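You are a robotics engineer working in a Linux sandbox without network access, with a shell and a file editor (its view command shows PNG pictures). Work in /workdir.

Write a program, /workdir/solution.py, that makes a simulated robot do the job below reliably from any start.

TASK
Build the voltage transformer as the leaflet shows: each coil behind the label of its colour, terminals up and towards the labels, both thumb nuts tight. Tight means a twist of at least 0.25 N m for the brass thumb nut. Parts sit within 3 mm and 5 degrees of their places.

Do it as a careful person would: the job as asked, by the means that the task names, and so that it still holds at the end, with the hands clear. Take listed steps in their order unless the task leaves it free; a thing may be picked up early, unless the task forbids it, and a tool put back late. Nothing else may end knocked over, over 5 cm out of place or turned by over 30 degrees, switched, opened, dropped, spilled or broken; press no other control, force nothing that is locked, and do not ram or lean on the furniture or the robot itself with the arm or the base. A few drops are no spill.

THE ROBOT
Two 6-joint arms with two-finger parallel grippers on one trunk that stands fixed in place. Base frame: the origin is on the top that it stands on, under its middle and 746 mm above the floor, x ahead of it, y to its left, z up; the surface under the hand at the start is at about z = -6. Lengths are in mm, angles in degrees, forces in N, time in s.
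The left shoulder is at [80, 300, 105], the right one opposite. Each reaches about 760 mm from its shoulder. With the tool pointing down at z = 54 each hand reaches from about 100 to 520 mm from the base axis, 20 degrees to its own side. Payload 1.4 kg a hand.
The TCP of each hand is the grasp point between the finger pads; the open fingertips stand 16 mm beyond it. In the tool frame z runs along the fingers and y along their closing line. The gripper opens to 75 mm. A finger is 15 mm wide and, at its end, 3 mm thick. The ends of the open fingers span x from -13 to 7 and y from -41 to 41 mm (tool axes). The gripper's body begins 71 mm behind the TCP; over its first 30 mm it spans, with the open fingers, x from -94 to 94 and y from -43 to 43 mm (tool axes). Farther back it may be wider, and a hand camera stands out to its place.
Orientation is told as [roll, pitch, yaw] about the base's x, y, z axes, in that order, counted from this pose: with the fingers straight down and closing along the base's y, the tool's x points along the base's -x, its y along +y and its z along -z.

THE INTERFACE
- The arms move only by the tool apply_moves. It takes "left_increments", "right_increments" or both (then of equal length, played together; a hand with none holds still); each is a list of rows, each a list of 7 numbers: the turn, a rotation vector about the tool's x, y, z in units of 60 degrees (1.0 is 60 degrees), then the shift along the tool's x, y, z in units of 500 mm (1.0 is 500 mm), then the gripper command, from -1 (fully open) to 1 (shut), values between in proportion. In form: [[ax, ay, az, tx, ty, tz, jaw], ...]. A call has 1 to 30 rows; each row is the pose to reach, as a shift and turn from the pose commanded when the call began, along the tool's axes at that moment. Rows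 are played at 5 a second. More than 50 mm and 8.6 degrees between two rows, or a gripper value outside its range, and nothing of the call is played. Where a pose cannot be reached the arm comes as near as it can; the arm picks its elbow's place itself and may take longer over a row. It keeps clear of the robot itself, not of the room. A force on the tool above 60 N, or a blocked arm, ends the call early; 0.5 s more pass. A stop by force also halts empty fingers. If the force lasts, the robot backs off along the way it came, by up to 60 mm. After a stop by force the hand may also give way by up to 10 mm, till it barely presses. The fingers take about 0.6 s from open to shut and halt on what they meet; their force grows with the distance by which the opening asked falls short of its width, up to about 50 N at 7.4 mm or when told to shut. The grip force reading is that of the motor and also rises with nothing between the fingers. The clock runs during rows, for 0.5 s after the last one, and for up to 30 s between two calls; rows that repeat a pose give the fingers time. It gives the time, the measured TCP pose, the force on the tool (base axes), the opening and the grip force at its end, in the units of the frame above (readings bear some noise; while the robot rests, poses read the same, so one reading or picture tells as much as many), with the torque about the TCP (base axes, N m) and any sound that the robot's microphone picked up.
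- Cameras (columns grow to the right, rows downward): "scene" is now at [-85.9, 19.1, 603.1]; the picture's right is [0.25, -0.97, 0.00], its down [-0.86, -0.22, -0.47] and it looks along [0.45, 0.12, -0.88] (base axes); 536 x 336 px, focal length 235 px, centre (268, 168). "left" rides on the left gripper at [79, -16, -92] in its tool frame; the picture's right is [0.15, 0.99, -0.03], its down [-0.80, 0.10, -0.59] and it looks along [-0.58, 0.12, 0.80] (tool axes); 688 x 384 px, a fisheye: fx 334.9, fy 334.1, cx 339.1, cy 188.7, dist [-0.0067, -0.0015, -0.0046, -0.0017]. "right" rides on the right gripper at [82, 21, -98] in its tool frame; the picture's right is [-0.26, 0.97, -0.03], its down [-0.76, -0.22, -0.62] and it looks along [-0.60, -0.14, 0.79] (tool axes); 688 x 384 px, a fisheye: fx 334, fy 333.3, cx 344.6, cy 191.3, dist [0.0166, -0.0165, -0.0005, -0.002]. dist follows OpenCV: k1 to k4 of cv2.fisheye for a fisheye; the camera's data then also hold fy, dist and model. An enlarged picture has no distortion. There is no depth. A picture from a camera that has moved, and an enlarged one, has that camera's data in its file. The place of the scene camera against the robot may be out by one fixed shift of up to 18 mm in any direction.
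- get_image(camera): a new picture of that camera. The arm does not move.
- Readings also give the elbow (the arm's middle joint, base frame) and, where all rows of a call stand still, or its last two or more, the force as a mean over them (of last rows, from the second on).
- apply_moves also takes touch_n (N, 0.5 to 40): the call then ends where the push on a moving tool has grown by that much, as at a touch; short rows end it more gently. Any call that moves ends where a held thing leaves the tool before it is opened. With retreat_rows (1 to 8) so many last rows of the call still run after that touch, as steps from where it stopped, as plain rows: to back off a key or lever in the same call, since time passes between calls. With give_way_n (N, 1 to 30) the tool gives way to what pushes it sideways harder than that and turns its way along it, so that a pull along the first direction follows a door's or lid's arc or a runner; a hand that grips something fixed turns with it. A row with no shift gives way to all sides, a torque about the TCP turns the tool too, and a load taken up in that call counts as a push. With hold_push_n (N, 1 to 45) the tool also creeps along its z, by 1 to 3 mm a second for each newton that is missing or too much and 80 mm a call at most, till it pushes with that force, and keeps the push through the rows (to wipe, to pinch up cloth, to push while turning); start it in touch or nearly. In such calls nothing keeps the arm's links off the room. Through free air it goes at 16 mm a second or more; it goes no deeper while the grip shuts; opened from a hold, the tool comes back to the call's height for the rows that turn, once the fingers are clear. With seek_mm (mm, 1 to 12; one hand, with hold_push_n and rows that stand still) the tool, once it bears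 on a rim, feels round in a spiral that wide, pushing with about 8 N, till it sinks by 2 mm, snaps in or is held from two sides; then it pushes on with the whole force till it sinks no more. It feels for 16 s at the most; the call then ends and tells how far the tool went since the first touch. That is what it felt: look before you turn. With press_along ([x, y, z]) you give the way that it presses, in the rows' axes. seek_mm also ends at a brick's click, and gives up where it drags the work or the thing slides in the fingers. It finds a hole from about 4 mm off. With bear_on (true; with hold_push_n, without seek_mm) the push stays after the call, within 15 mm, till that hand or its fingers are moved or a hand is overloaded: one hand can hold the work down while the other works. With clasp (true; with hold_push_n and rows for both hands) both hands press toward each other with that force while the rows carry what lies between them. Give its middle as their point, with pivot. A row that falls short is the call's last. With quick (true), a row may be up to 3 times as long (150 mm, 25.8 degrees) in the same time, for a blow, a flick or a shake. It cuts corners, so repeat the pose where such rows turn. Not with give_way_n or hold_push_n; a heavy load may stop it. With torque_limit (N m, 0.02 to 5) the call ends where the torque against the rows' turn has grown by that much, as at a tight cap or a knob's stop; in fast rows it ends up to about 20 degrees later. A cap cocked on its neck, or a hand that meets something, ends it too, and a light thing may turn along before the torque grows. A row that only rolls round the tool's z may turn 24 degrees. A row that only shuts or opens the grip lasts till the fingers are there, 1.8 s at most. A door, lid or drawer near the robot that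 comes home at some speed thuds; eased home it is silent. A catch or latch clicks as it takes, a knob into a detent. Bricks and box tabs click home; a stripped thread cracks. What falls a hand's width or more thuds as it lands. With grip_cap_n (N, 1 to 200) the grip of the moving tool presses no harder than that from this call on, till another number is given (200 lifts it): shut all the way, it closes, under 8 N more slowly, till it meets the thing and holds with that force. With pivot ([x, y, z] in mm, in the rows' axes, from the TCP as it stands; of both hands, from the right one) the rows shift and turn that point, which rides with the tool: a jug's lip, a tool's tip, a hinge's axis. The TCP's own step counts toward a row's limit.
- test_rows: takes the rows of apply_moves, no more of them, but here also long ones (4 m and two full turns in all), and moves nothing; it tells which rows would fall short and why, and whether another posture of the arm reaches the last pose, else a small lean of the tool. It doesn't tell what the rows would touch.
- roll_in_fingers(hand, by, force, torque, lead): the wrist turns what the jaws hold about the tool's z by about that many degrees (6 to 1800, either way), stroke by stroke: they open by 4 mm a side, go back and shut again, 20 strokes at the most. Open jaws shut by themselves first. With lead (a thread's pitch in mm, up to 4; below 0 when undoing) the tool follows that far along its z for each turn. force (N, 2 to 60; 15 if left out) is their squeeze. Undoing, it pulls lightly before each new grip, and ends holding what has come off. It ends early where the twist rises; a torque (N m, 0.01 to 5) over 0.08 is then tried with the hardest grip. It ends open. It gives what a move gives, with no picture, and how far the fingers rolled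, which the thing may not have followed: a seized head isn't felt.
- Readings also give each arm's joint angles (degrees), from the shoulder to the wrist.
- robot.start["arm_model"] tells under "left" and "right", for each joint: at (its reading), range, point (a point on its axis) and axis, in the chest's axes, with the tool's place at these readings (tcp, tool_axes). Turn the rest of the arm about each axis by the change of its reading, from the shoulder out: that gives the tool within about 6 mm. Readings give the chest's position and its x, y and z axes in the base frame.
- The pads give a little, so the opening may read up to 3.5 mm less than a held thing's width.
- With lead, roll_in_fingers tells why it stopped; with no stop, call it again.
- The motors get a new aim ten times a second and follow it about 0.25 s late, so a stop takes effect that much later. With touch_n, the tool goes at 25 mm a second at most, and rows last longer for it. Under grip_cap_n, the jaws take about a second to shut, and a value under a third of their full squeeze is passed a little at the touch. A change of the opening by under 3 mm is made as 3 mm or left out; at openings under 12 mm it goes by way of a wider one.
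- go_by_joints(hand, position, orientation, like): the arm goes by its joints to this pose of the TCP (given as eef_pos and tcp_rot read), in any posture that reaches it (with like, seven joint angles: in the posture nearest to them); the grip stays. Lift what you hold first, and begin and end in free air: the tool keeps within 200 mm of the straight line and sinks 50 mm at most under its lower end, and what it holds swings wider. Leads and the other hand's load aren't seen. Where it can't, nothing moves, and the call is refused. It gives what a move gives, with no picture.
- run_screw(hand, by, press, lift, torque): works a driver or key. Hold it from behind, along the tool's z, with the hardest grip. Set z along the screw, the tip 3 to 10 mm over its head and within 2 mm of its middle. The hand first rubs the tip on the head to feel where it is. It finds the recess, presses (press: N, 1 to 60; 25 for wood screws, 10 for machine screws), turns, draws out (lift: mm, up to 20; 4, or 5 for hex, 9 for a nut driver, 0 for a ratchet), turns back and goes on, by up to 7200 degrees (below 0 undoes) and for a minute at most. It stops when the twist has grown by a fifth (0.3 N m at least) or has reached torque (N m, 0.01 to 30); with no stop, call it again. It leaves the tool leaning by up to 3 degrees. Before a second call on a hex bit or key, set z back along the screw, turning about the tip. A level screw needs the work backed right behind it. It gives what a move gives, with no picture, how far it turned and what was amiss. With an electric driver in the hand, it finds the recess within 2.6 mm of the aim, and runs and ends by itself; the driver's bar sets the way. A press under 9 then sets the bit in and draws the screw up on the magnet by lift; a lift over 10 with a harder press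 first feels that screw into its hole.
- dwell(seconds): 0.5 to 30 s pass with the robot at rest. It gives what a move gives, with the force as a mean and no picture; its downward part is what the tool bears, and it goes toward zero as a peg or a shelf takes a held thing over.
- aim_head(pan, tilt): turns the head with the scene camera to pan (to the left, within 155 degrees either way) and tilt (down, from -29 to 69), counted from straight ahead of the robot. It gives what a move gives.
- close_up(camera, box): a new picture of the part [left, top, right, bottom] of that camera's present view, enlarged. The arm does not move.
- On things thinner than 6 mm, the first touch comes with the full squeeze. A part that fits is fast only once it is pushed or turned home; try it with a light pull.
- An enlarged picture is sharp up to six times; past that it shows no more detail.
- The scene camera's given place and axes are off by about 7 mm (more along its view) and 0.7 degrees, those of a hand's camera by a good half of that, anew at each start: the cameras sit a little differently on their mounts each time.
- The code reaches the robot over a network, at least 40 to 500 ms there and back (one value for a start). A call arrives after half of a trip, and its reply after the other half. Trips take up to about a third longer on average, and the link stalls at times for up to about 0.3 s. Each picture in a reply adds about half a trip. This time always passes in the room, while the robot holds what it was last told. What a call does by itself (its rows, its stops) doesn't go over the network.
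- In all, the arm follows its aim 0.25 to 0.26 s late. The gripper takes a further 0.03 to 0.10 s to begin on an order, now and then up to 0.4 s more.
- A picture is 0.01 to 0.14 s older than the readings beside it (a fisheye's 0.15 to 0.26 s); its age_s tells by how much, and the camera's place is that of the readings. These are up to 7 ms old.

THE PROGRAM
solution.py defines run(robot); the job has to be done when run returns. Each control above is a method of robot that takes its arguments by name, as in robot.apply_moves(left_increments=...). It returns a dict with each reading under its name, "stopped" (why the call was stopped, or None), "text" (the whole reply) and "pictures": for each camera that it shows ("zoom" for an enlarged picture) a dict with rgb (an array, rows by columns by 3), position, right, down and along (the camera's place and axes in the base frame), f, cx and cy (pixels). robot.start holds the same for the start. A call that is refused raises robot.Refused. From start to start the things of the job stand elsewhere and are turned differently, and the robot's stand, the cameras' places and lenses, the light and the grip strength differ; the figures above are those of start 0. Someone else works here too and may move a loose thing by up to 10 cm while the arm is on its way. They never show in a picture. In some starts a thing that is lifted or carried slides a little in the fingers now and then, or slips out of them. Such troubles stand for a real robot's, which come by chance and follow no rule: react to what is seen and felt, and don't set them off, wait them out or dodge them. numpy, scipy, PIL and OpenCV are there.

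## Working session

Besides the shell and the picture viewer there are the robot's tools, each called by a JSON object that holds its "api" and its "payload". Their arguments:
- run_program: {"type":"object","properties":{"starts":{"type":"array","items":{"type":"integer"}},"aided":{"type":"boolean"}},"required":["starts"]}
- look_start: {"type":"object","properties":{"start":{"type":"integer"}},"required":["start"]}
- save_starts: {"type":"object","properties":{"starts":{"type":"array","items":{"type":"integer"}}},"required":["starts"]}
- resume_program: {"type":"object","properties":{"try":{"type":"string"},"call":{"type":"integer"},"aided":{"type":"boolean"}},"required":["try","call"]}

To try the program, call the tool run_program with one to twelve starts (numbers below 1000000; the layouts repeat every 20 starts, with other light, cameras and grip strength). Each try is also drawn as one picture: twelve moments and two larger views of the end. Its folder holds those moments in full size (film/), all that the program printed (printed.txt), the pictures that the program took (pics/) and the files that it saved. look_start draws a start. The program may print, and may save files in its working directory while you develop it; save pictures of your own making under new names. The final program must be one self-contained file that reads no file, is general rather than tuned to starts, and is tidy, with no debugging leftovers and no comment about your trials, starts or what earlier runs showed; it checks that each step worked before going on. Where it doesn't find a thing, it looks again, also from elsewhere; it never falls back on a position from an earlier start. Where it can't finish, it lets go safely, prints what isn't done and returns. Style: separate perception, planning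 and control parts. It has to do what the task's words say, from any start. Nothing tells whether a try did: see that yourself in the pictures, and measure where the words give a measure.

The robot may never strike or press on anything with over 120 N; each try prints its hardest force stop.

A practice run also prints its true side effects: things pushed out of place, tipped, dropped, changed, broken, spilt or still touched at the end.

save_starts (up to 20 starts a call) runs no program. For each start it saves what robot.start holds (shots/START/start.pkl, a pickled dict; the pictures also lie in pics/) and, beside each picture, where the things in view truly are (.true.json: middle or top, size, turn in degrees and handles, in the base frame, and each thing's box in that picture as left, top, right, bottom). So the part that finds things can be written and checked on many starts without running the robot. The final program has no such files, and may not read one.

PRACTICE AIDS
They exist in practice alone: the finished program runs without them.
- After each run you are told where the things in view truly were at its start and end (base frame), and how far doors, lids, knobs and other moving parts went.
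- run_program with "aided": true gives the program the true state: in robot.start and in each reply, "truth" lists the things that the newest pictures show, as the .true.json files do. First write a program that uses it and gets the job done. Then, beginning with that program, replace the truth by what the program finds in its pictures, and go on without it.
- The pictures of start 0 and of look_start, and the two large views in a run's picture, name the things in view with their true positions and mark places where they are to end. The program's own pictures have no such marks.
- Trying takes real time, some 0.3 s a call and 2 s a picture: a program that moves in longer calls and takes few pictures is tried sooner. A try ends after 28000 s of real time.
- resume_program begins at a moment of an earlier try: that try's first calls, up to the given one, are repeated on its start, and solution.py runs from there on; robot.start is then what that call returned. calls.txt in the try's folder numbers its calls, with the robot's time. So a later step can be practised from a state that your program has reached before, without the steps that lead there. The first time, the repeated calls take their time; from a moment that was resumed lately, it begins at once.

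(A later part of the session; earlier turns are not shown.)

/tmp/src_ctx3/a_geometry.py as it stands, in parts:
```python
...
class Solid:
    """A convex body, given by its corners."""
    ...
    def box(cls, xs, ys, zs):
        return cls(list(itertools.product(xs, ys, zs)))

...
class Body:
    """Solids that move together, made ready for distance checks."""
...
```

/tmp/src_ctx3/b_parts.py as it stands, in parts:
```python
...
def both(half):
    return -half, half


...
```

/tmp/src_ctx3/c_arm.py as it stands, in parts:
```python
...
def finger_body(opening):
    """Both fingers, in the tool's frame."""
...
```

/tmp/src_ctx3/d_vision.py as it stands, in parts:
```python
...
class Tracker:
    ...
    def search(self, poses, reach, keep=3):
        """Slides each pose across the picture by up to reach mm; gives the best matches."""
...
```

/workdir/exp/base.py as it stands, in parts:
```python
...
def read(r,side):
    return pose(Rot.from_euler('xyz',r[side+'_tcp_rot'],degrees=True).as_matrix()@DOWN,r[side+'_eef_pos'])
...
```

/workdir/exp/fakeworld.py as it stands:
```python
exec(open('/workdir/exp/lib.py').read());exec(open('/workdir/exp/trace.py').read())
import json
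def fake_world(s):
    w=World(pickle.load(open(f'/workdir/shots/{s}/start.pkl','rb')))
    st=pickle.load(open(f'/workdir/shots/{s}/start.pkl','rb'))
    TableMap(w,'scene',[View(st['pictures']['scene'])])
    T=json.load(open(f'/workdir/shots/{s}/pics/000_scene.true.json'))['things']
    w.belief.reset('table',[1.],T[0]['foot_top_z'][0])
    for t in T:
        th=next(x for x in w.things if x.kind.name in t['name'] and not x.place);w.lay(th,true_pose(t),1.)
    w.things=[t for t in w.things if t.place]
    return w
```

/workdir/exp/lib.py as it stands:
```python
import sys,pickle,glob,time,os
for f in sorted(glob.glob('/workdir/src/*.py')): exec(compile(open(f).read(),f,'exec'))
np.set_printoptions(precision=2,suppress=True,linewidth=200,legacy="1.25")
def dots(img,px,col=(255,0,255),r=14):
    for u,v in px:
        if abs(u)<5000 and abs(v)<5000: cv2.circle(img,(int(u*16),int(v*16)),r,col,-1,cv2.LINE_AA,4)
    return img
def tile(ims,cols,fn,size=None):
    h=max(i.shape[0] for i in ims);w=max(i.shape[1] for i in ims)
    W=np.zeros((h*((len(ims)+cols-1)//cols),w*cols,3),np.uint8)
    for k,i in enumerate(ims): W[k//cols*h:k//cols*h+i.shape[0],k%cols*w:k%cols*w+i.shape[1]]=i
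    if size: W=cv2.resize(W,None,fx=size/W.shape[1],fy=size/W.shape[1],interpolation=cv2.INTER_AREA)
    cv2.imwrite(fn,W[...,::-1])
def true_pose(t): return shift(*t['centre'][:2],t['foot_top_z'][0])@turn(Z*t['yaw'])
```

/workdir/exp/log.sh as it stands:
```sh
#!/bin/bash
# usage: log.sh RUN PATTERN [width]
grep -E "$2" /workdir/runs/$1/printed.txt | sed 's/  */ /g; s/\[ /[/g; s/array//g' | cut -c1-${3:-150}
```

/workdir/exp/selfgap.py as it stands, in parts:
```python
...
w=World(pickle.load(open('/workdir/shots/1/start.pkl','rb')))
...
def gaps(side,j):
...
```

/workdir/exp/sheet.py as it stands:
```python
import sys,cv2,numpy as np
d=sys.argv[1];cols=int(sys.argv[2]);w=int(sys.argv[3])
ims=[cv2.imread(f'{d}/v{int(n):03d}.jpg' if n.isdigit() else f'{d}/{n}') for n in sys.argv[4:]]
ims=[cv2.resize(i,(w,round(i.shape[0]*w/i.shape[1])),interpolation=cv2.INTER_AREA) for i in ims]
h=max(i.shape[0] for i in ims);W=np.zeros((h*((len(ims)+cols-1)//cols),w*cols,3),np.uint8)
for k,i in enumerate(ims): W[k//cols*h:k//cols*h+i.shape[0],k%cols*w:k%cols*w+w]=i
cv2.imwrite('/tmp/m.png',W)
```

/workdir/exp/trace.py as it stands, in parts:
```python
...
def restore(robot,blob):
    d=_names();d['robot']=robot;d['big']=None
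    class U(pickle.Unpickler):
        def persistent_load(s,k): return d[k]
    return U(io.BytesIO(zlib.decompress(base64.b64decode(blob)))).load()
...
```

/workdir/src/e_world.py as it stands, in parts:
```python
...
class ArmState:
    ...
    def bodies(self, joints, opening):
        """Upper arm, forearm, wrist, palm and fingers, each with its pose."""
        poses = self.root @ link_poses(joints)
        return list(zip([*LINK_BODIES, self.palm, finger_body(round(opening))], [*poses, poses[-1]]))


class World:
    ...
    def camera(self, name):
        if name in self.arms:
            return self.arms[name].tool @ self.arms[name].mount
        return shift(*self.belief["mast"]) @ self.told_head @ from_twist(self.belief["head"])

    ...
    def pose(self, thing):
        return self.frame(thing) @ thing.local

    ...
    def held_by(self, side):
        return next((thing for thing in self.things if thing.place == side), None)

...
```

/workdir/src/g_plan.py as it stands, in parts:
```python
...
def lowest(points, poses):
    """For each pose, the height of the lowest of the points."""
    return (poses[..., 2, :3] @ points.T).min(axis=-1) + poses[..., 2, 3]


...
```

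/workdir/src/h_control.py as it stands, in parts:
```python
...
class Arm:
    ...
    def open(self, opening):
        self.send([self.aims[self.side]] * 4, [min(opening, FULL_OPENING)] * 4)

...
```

```bash
cd /workdir && sed -i '/^print(collections/,$d' exp/selfgap.py && cat >> exp/selfgap.py <<'E'
g=gaps('right',np.array([83.5,-5.8,42.7,-50.7,3.5,14.3]));print({k:round(v) for k,v in g.items() if v<50})
for side,path,t in out:
    m=re.search(r'\(row (\d+): ([^;]*)',t)
    if m and 'body' in m[2]:
        j=path[int(m[1])-1];g=gaps(side,j);g0=gaps(side,path[int(m[1])-2])
        B=w.arms[side].bodies(j,75)
        if min(lowest(b.points,p) for b,p in B[3:])<-8: continue
        if min(v for k,v in g.items() if 'fore' not in k[4:])>2: print(side[0],j.round(),B[-1][1][:3,3].round(),{k:(round(g0[k]),round(v)) for k,v in g.items() if v<30 and 'fore' not in k[4:]})
E
python3 exp/selfgap.py
```

```text
{'palm-up': 49, 'palm-fore': 17, 'palm-mast': 24, 'palm-foot': 37, 'fing-mast': 5}
l [-29.  -3.  47. -16. -25.  53.] [100. 162.  68.] {'palm-up': (32, 28), 'fing-up': (23, 19), 'fing-foot': (33, 28)}
l [ 64. -11.  44. -18.   6.  61.] [134. 404.  52.] {'palm-foot': (36, 30), 'fing-foot': (31, 24)}
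l [ 16. -12.  38.  -4.  -9. -44.] [144. 328.  96.] {'palm-up': (13, 14), 'fing-up': (20, 14), 'fing-foot': (13, 5)}
l [ 61. -42.  59. -33.  -0. -52.] [ 96. 434.  47.] {'palm-up': (28, 28), 'palm-foot': (9, 7), 'fing-foot': (15, 3)}
l [-47. -26.  50. -17.  16.  68.] [140. 225.  56.] {'palm-up': (26, 22), 'palm-foot': (13, 9), 'fing-up': (21, 21), 'fing-foot': (11, 4)}
l [-12. -28.  54. -21. -28.  20.] [121. 194.  74.] {'palm-up': (19, 18), 'palm-foot': (14, 6), 'fing-foot': (11, 3)}
l [-99.  -5. -11. -59.  -1.  92.] [ -58. -136.  427.] {'palm-mast': (33, 13), 'fing-mast': (32, 28)}
l [-82.  12.  22.  -8. -19.  16.] [ 20. 117.  89.] {'palm-mast': (35, 21), 'fing-mast': (27, 14)}
l [-96. -25.  50. -47. -30. -32.] [-22.  99.  68.] {'palm-mast': (16, 12), 'palm-foot': (23, 21), 'fing-mast': (14, 4)}
l [-89.  19.  18.  -7.  11. -19.] [109. 114.  74.] {'palm-mast': (27, 10), 'fing-mast': (22, 10)}
l [-79.  40. -22. -41. -32. -54.] [ 104. -209.   63.] {'palm-foot': (51, 26), 'palm-twin': (40, 16), 'fing-foot': (36, 14), 'fing-twin': (41, 12)}
l [-76.  11.  39.  -8. -25. -77.] [ 55. 194.  42.] {'palm-mast': (34, 30), 'fing-up': (31, 27), 'fing-mast': (31, 26), 'fing-foot': (22, 16)}
r [ 64. -11.  53. -21. -14.  95.] [ 184. -229.   34.] {'palm-up': (38, 30), 'palm-foot': (30, 19), 'fing-foot': (23, 12)}
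r [ 48. -30.  45.  -5.  -8. 105.] [ 183. -262.   99.] {'palm-up': (21, 17), 'palm-foot': (29, 24), 'fing-up': (13, 5), 'fing-foot': (8, 4)}
r [ 30.   4.  41. -15.  26. -20.] [ 112. -171.   72.] {'fing-foot': (30, 26)}
r [ 74. -17.  37. -31.  33. -87.] [ -2. -47. 144.] {'palm-mast': (20, 14), 'fing-mast': (21, 4)}
r [ 85. -28.  61. -31.  28. -77.] [ -47. -172.   58.] {'palm-up': (28, 25), 'palm-foot': (29, 23), 'fing-foot': (25, 19)}
r [ 73.  -3.  51. -24.  36. -34.] [ -21. -165.   64.] {'fing-foot': (20, 20)}
r [  1. -35.  55. -20.  32. -79.] [ 166. -174.  100.] {'palm-up': (27, 24), 'palm-foot': (21, 13), 'fing-up': (22, 22), 'fing-foot': (17, 9)}
r [-47. -29.  49. -18. -28. -90.] [ 120. -424.   66.] {'palm-foot': (28, 23), 'fing-up': (32, 28), 'fing-foot': (22, 16)}
r [ 79.  11.  29. -20.   1.  91.] [143. -97.  28.] {}
r [-27.  -9.  48. -17. -22. -76.] [ 141. -368.   36.] {'palm-up': (33, 26), 'palm-foot': (24, 19), 'fing-up': (27, 24), 'fing-foot': (17, 11)}
r [-22.  -4.  52. -19.  25. -37.] [ 165. -241.   56.] {'palm-up': (24, 18), 'palm-foot': (18, 13), 'fing-up': (25, 20), 'fing-foot': (14, 8)}
r [ 57. -29.  50. -22.  -8. -72.] [ 115. -181.   57.] {'palm-foot': (26, 21), 'fing-foot': (19, 15)}
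r [ 13.  -1.  49. -16.  20. -31.] [ 117. -206.   57.] {'palm-up': (27, 21), 'palm-foot': (26, 17), 'fing-up': (25, 18), 'fing-foot': (16, 7)}
r [ 75. -35.  61. -41.   6.  53.] [ 116. -158.   25.] {'palm-foot': (28, 23), 'fing-foot': (15, 6)}
r [-26.  -1.  55. -19.  35. -31.] [ 169. -225.   67.] {'palm-up': (18, 11), 'palm-foot': (17, 12), 'fing-up': (22, 21), 'fing-foot': (11, 6)}
r [ 79. -21.  60. -45.  32. -38.] [ -22. -142.   39.] {'palm-foot': (35, 27), 'fing-mast': (35, 30), 'fing-foot': (26, 16)}
r [ 87. -23.  51. -26.   3.  71.] [ 100. -159.   47.] {'fing-foot': (18, 11)}
r [100.  -9. -21. -86.   9. -34.] [-53.  72. 611.] {}
r [ 39.  11.  39. -12.  14. -20.] [ 101. -197.   58.] {'palm-up': (25, 25), 'fing-foot': (24, 13)}
r [ 68.  31.  10. -23.  33. -65.] [62. 29. 41.] {'fing-mast': (18, 4)}
r [ 80.  20.  29. -14.  12. -10.] [  46. -150.   39.] {'palm-up': (23, 21), 'palm-mast': (25, 11), 'fing-mast': (18, 6), 'fing-foot': (25, 14)}
r [ 76.   2.  40. -27. -16.  96.] [ 192. -131.   34.] {}
```

```bash
cd /workdir && sed -i '/^g=gaps/,$d' exp/selfgap.py && cat >> exp/selfgap.py <<'E'
def hull(*s): return Solid(np.vstack([a.corners for a in s]))
def ev(name,foot,mast,fing):
    global ARM_FOOT,MAST,finger_body
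    ARM_FOOT,MAST=foot,mast;finger_body=lambda o:fing
    bad,ok=[],[]
    for side,path,t in out:
        m=re.search(r'\(row (\d+): ([^;]*)',t)
        f=lambda j:min(v for k,v in gaps(side,j).items() if 'fore' not in k[4:] and 'twin' not in k)
        if m and 'body' in m[2]:
            j=path[int(m[1])-1]
            if min(lowest(b.points,p) for b,p in w.arms[side].bodies(j,75)[3:])<-8: continue
            bad.append(f(j));ok.append(f(path[int(m[1])-2]))
    print(name,'bad',np.percentile(bad,[50,75,90,95]),np.sort(bad)[-6:].round(),'ok',np.percentile(ok,[10,50]),round(gaps('right',np.array([83.5,-5.8,42.7,-50.7,3.5,14.3]))['fing-mast']))
F0,M0,G0=ARM_FOOT,MAST,finger_body(75)
F1=Body([hull(*F0.solids)],20)
M1=Body([hull(*M0.solids[:2]),M0.solids[2],Solid.box((-150,-60),both(50),(400,650))],20)
M2=Body([*M0.solids,Solid.box((-150,-60),both(50),(400,650))],20)
G1=Body([hull(*G0.solids)],6)
G2=Body([hull(*G0.solids[:3]),hull(*G0.solids[3:])],6)
ev('base',F0,M2,G0);ev('foot hull',F1,M2,G0);ev('both hull',F1,M1,G0);ev('finger hulls',F1,M2,G2);ev('all hull',F1,M1,G1)
E
python3 exp/selfgap.py
```

```text
base bad [-3.53  1.89 12.52 17.54] [19. 20. 24. 26. 33. 43.] ok [-8.44  2.67] 5
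foot hull bad [-6.97 -2.03  4.66  8.29] [ 9. 10. 13. 14. 33. 43.] ok [-9.63  1.5 ] 5
both hull bad [-7.07 -2.82  4.34  8.29] [ 9. 10. 13. 14. 30. 46.] ok [-9.63  1.5 ] 7
finger hulls bad [-7.53 -2.54  4.22  7.78] [10. 11. 13. 14. 27. 41.] ok [-9.63  0.67] 3
all hull bad [-7.94 -3.26  3.86  7.78] [10. 11. 13. 14. 30. 41.] ok [-9.67  0.67] 2
```

```bash
cd /workdir && cat > exp/stats.py <<'E'
import re,sys,glob,collections,numpy as np
d=collections.defaultdict(list)
for pat in sys.argv[1:]:
  for f in glob.glob(f'/workdir/runs/{pat}/printed.txt'):
    for m in re.finditer(r'\[(\d+)\] (\w+) ([a-z ]+) (left|right|scene) sup ([\d.]+) n (\d+) col ([\d.]+)',open(f).read()):
        d[m[2],m[3],'scene' if m[4]=='scene' else 'hand'].append((float(m[5]),float(m[7]),f.split('/')[-2].replace('_start','/')+':'+m[1]))
for k in sorted(d):
    v=sorted(d[k]);s=[a[0] for a in v]
    print(*k,len(v),'sup',np.percentile(s,[2,10,50]).round(2),'col',np.percentile([a[1] for a in v],[2,10]).round(2),' '.join('%.2f@%s'%(a[0],a[2]) for a in v[:4]))
E
python3 exp/stats.py '020_*'
```

```text
follow blue coil hand 49 sup [0.96 0.97 0.99] col [0.52 0.65] 0.92@020/1:15 0.96@020/7:163 0.96@020/31:179 0.97@020/1:132
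follow blue coil scene 24 sup [0.76 0.76 0.85] col [0.67 0.69] 0.76@020/1:125 0.76@020/1:27 0.76@020/1:38 0.76@020/1:89
follow clamp bar hand 26 sup [0.89 0.94 0.99] col [0.45 0.66] 0.88@020/1:23 0.90@020/0:241 0.93@020/1:1033 0.95@020/0:239
follow clamp bar scene 43 sup [0.77 0.77 0.98] col [0.98 0.99] 0.77@020/4:141 0.77@020/4:180 0.77@020/4:209 0.77@020/4:26
follow collar hand 44 sup [0.62 0.97 0.98] col [0.45 0.57] 0.58@020/1:34 0.63@020/1:35 0.89@020/0:21 0.96@020/0:72
follow collar scene 20 sup [0.44 0.9  0.99] col [0.28 0.66] 0.17@020/1:39 0.88@020/6:24 0.90@020/31:25 0.94@020/7:61
follow core hand 1378 sup [0.67 0.72 0.8 ] col [0.09 0.14] 0.64@020/4:434 0.64@020/4:234 0.64@020/7:140 0.65@020/1:307
follow core scene 71 sup [0.7  0.74 0.78] col [0.18 0.2 ] 0.70@020/1:457 0.70@020/1:565 0.71@020/1:236 0.71@020/1:349
follow red coil hand 35 sup [0.9  0.95 0.99] col [0.57 0.65] 0.85@020/1:13 0.92@020/1:193 0.95@020/7:111 0.95@020/1:20
follow red coil scene 21 sup [0.83 0.84 0.89] col [0.66 0.67] 0.83@020/7:19 0.83@020/4:93 0.84@020/7:59 0.84@020/7:103
follow thumb nut hand 44 sup [0.82 0.89 0.95] col [0.64 0.79] 0.56@020/7:326 0.86@020/7:14 0.87@020/6:258 0.89@020/7:332
follow thumb nut scene 116 sup [0.63 0.65 0.78] col [0.86 0.87] 0.03@020/7:328 0.60@020/7:23 0.63@020/7:62 0.64@020/4:207
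follow yoke hand 29 sup [0.83 0.85 0.97] col [0.69 0.71] 0.83@020/1:570 0.83@020/1:241 0.84@020/6:200 0.85@020/6:201
follow yoke scene 34 sup [0.94 0.95 0.97] col [0.7 0.7] 0.94@020/31:119 0.94@020/31:171 0.94@020/31:30 0.95@020/31:128
identify blue coil hand 1 sup [0.95 0.95 0.95] col [0.81 0.81] 0.95@020/7:164
identify blue coil scene 7 sup [0.74 0.76 0.79] col [0.7  0.71] 0.73@020/4:4 0.78@020/31:4 0.79@020/6:4 0.79@020/1:4
identify clamp bar scene 6 sup [0.93 0.95 0.98] col [0.86 0.92] 0.93@020/4:8 0.97@020/0:10 0.98@020/31:14 0.99@020/6:10
identify collar hand 1 sup [0.99 0.99 0.99] col [0.86 0.86] 0.99@020/1:47
identify collar scene 15 sup [0.56 0.88 0.98] col [0.66 0.68] 0.44@020/0:6 0.88@020/6:5 0.88@020/31:5 0.92@020/31:6
identify core scene 6 sup [0.73 0.74 0.76] col [0.92 0.92] 0.73@020/6:2 0.74@020/4:2 0.75@020/31:2 0.77@020/7:2
identify leaflet scene 6 sup [0.91 0.92 0.96] col [0.89 0.9 ] 0.91@020/1:1 0.93@020/31:1 0.95@020/4:1 0.96@020/0:1
identify red coil hand 1 sup [1. 1. 1.] col [0.84 0.84] 1.00@020/31:131
identify red coil scene 7 sup [0.71 0.73 0.85] col [0.72 0.73] 0.71@020/7:3 0.75@020/4:3 0.83@020/6:3 0.85@020/1:3
identify thumb nut hand 2 sup [0.88 0.88 0.9 ] col [0.87 0.87] 0.88@020/0:333 0.92@020/7:331
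identify thumb nut scene 18 sup [0.23 0.34 0.79] col [0.57 0.82] 0.18@020/6:8 0.33@020/1:9 0.34@020/1:7 0.65@020/0:9
identify yoke scene 6 sup [0.94 0.95 0.98] col [0.7 0.7] 0.94@020/7:9 0.96@020/31:9 0.97@020/0:11 0.98@020/6:11
inspect blue coil hand 114 sup [0.89 0.94 0.98] col [0.1  0.16] 0.88@020/6:131 0.89@020/6:137 0.89@020/6:123 0.89@020/6:119
inspect clamp bar hand 271 sup [0.92 0.98 1.  ] col [0.83 0.97] 0.82@020/7:271 0.83@020/6:248 0.83@020/4:227 0.88@020/6:250
inspect collar hand 189 sup [0.85 0.9  0.97] col [0.53 0.71] 0.82@020/6:90 0.83@020/31:44 0.84@020/7:99 0.85@020/7:101
inspect red coil hand 101 sup [0.88 0.92 0.98] col [0.49 0.55] 0.86@020/1:225 0.88@020/6:193 0.88@020/6:191 0.89@020/1:223
inspect thumb nut hand 501 sup [0.87 0.9  0.94] col [0.78 0.92] 0.84@020/0:314 0.86@020/0:283 0.86@020/31:351 0.86@020/31:345
inspect yoke hand 246 sup [0.92 0.96 0.99] col [0.78 0.85] 0.74@020/1:244 0.86@020/6:226 0.87@020/4:185 0.89@020/6:228
```

```bash
cd /workdir && exp/log.sh 020_start1 "screw|twists|Setback|stroke" 110 | sed -n '/^2496s/,/^3112s/p' | tail -n 12; exp/log.sh 020_start4 "lower|Setback|route thumb" 140 | sed -n '/^12[89].s route/,/Setback/p' | awk 'NR<4||NR%3==0' | sed 's/lead \[[^]]*\]//'
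```

```text
3394s screw [0.39 0.04 3.15] [-1.64 -1.33 -0.77]
3412s screw [0.27 -0.06 2.96] [-2.37 -1.12 -0.12]
3431s screw [0.34 -0.13 2.65] [-1.64 -0.46 -1.01]
3451s screw [0.33 0. 2.3 ] [-1.75 -0.2 -0.81]
3472s screw [0.21 -0.05 2.07] [-2.14 -1.1 -0.15]
3492s screw [0.34 -0.12 1.86] [-1.27 -1.52 -0.51]
3512s screw [0.33 -0.1 1.43] [-1.84 -0.76 -0.24]
3534s screw [0.4 0.1 1.24] [-0.73 -0.38 -0.46]
3553s screw [0.25 0.07 1.04] [-2.07 -0.63 -0.34]
3574s screw [0.27 -0.06 0.63] [-1.65 -0.15 -0.27]
3595s screw [0.22 0.05 0.32] [-2.03 -1.26 -0.34]
3663s twists [0. 0.11 0.15 0.11 0.07 0.18 0.3 0.21 0.01 0. 0.04 0.3 0.38 0.4 0.49 0.47 0.52 0.61 0.64]
1292s route thumb nut 2.0 72 [('left', ([327., 485.]), 24, 0.2, 0), ('left', ([211., 247.]), 24, 1.8, 0)]
1310s route thumb nut 1.8 8 [('left', ([211., 247.]), 24, 1.8, 0)]
1324s lower [-0.23 0.19 0.14 0.77 -3.15 24.56] mouth 11.6 lag [1.35 2.61 -1.72]  [0.6, -1.2, 1.4]
1334s lower [0.5 0.18 0.19 -0.22 2.39 13.91] mouth 0.9 lag [-0.1 -2.09 1.39]  [1.1, -2.1, 3.4]
1346s lower [-0.1 -0.18 0.1 -0.25 1.2 11.71] mouth -1.3 lag [0. -1.17 -1.61]  [1.2, -1.2, 4.2]
1363s lower [0.48 -0.29 -0.33 0.43 1.02 11.69] mouth -1.3 lag [-0.43 -0.5 -2.52]  [-0.3, 0.3, 7.4]
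1378s lower [-0.87 0.37 -0.07 -0.68 -3.88 15.99] mouth 3.0 lag [1.44 3.14 -1.17]  [-1.2, -0.9, -1.7]
1388s lower [0.17 0.2 0.41 -0.67 0.81 15.23] mouth 2.2 lag [0.75 -0.15 -0.24]  [1.8, 0.1, 1.4]
1403s lower [0.36 -0.56 0.01 0.32 1.21 11.67] mouth -1.3 lag [-0.49 -0.49 -2.93]  [-3.6, 1.2, 13.7]
1420s lower [-0.07 0.22 -0.31 1.17 -0.87 17.1 ] mouth 4.1 lag [-1.42 0.84 0.46]  [-2.0, -0.1, -4.7]
1435s lower [-0.24 -0.51 0.01 -0.59 0.06 11.54] mouth -1.5 lag [0.71 -0.81 -2.3 ]  [-2.5, -0.1, 16.0
1451s lower [0.16 -0.14 -0.13 0.42 -0.27 11.78] mouth -1.2 lag [-0.33 0.45 -3.13]  [-6.8, 2.5, 15.3]
1464s lower [-0.21 0.52 0.29 -0.66 0.43 15.04] mouth 2.0 lag [0.54 -0.79 -0.1 ]  [1.5, -1.6, 2.3]
1481s lower [-0.01 -0.01 -0.12 -2.29 -0.48 11.48] mouth -1.5 lag [2.27 -0.01 -2.6 ]  [-4.9, 1.2, 17.2
1498s lower [-0.09 0.64 -0.03 4.11 -0.96 15.05] mouth 2.0 lag [-4.23 2.37 2.16]  [-1.6, 1.7, -4.1]
1508s lower [-0.15 -0.45 0.11 2.18 0.26 15.47] mouth 2.5 lag [-1.89 0.18 -0.57]  [0.5, -2.0, 0.6]
1520s lower [-0.03 0.17 -0.23 -1.88 -0.32 11.82] mouth -1.2 lag [2.1 -0.38 -1.62]  [0.7, -0.4, 4.1]
1535s lower [-0.34 -0.49 -0.03 -0.75 -0.08 11.52] mouth -1.5 lag [0.75 -0.46 -2.19]  [-2.4, -1.4, 12.
1549s lower [0.23 0.28 -0. 1.49 0.29 16.19] mouth 3.2 lag [-1.37 -0.27 -1.41]  [2.5, -1.8, 3.4]
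```

```bash
cd /workdir && for s in 1 4 6 7 31 0; do python3 - $s <<'E'
import re,sys
t=open(f'/workdir/runs/020_start{sys.argv[1]}/printed.txt').read().split('\n')
n=0;o=[];hs=[]
for l in t:
    if ' lower ' in l:
        n+=1;m=float(re.search(r'mouth (\S+)',l)[1])
        if -2.6<m<0.8: hs.append(m)
    if 'seated' in l:
        v=[float(x) for x in re.search(r'\[(.*)\]',l)[1].split()]
        o.append('%s n%d c%s z%.1f'%(l.split()[2][:3],n,'%.1f/%d'%(sorted(hs)[len(hs)//2],len(hs)) if hs else '-',v[5]));n=0;hs=[]
    if ' screw ' in l: last=float(re.search(r'\[(.*?)\]',l)[1].split()[2])
    if ' idle ' in l: o.append('end%.1f'%last)
print(sys.argv[1],'|'.join(o))
E
done; exp/log.sh 020_start1 "screw|twists|Setback|stroke" 110 | sed -n '/^2496s/,/^3088s/p' | tail -n 7;  exp/log.sh 020_start4 "." 110 | grep -A4 "^1451s lower"
```

```text
1 col n16 c0.4/2 z0.1|col n10 c- z1.1|blu n20 c- z0.1|red n15 c-2.3/1 z-0.1|yok n158 c0.0/1 z0.1|cla n206 c0.3/1 z0.2|thu n6 c-1.3/3 z6.4|end0.4|thu n7 c- z6.3|end0.3
4 col n12 c- z0.5|col n9 c-1.7/1 z0.6|red n15 c- z0.3|blu n10 c-1.9/1 z0.2|yok n8 c-1.7/1 z-0.1|cla n5 c-2.0/1 z0.8|thu n8 c0.2/4 z6.0|end-0.2|thu n71 c-1.3/34 z5.3|end-0.7
6 col n14 c-2.2/1 z0.7|col n12 c-2.2/1 z0.5|blu n17 c-1.5/1 z0.2|red n13 c- z0.1|yok n12 c- z-0.0|cla n6 c-0.7/1 z-0.5|thu n10 c0.4/2 z5.8|end-0.5|thu n6 c-0.0/2 z5.5|end-0.1
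7 col n12 c0.3/1 z0.5|col n14 c- z0.1|red n13 c- z0.2|blu n12 c- z0.1|yok n16 c- z-0.1|cla n10 c-0.1/3 z0.5|thu n3 c- z6.2|end-0.1|thu n7 c-0.3/1 z5.8|end-0.5
31 col n12 c- z0.4|col n17 c-1.3/1 z0.4|red n13 c- z0.2|blu n14 c- z0.0|yok n12 c- z-0.2|cla n7 c0.6/1 z-0.3|thu n5 c- z5.8|end-0.2|thu n5 c-0.0/1 z5.5|end-0.8
0 col n11 c-0.2/2 z0.6|col n14 c-1.7/1 z0.6|red n11 c- z0.0|blu n15 c-0.5/1 z0.1|yok n14 c-1.0/1 z-0.0|cla n9 c-1.1/2 z0.1|thu n6 c-0.9/1 z6.2|end0.2|thu n14 c-0.0/7 z6.2|end0.3
2910s screw [0.03 -0.35 0.98] [-0.37 2.23 -2.05]
2935s screw [0.04 -0.3 0.7 ] [-0.93 2.79 -2.67]
2958s screw [0.03 -0.21 0.38] [-0.5 2.36 -2.66]
3027s twists [0. 0.16 0.1 0.14 0.13 0.11 0.16 0.1 0.16 0.24 0.06 0.09 0.24 0.21 0.26 0.31 0.3 0.33 0.35 0.47]
3032s screw [0.11 -0.39 0.13] [-0.59 2.16 -2.44]
Setback: stopped in row 3 (left hand): the held thing left the tool; the commanded pose is now the measured on
3088s stroke right 72.0 12.0
1451s lower [0.16 -0.14 -0.13 0.42 -0.27 11.78] mouth -1.2 lag [-0.33 0.45 -3.13] lead [-0.09 1.14 -0.42 0.08 
 [387] follow core left sup 0.72 n 772 col 0.25 d [-0.71 0.01 0.04 -0.18 -2.06 2.49]
 miss [-0.71 0.01 0.04 -0.18 -2.06 2.49] chi 11
 [388] inspect thumb nut left sup 0.95 n 66 col 0.95 d [0.01 -0.02 0. -0.03 0.01 0.02]
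1457s lower [0.11 0.9 -0.02 2.22 -0.06 15.49] mouth 2.5 lag [-3.18 0.63 1.61] lead [-0.18 0.61 -0.4 0.39 -0.15
```

```bash
cd /workdir && exp/log.sh 020_start4 "lower|seated|inspect thumb" 100 | sed -n '/^163.s/,/seated/p' | grep -v inspect| tail -n 5; cat > /tmp/d4.py <<'E'
exec(open('/workdir/exp/fakeworld.py').read())
class R: start=None
import glob
fn=sorted(glob.glob('/workdir/runs/020_start4/cp_*'))[-1];print(fn)
f,kind,seat=restore(R(),open(fn).read())
w=f.world;p=w.held_by('left')
print(w.pose(p)[:3,:3].T@(w.pose(p)[:3,3]-w.camera('left')[:3,3]))
E
python3 /tmp/d4.py; python3 exp/sheet.py runs/020_start4 2 688 385 386
```

```text
1644s lower [0.6 -0.57 0.21 0.27 1.1 12.02] mouth -1.0 lag [-0.32 0.01 -2.62] lead [-0.09 0.54 -0.54
1649s lower [-0.17 -0.04 0.17 1.12 0.69 10.66] mouth -2.3 lag [-1.64 -0.17 -1.86] lead [-0.29 0.44 -
1653s lower [-0.26 0.01 0.2 0.76 0.23 9.18] mouth -3.8 lag [-0.72 0.16 -1.69] lead [-0.45 0.29 -0.47
1659s lower [-0.24 -0.12 0.12 1.23 -0.02 6.19] mouth -6.8 lag [-0.59 1.41 -1.76] lead [-0.3 0.17 -0.
1664s seated thumb nut True [-0.02 -0.03 0. 0.94 0.23 5.32]
/workdir/runs/020_start4/cp_725_fit.bin
[110.95  19.92 -70.01]
```

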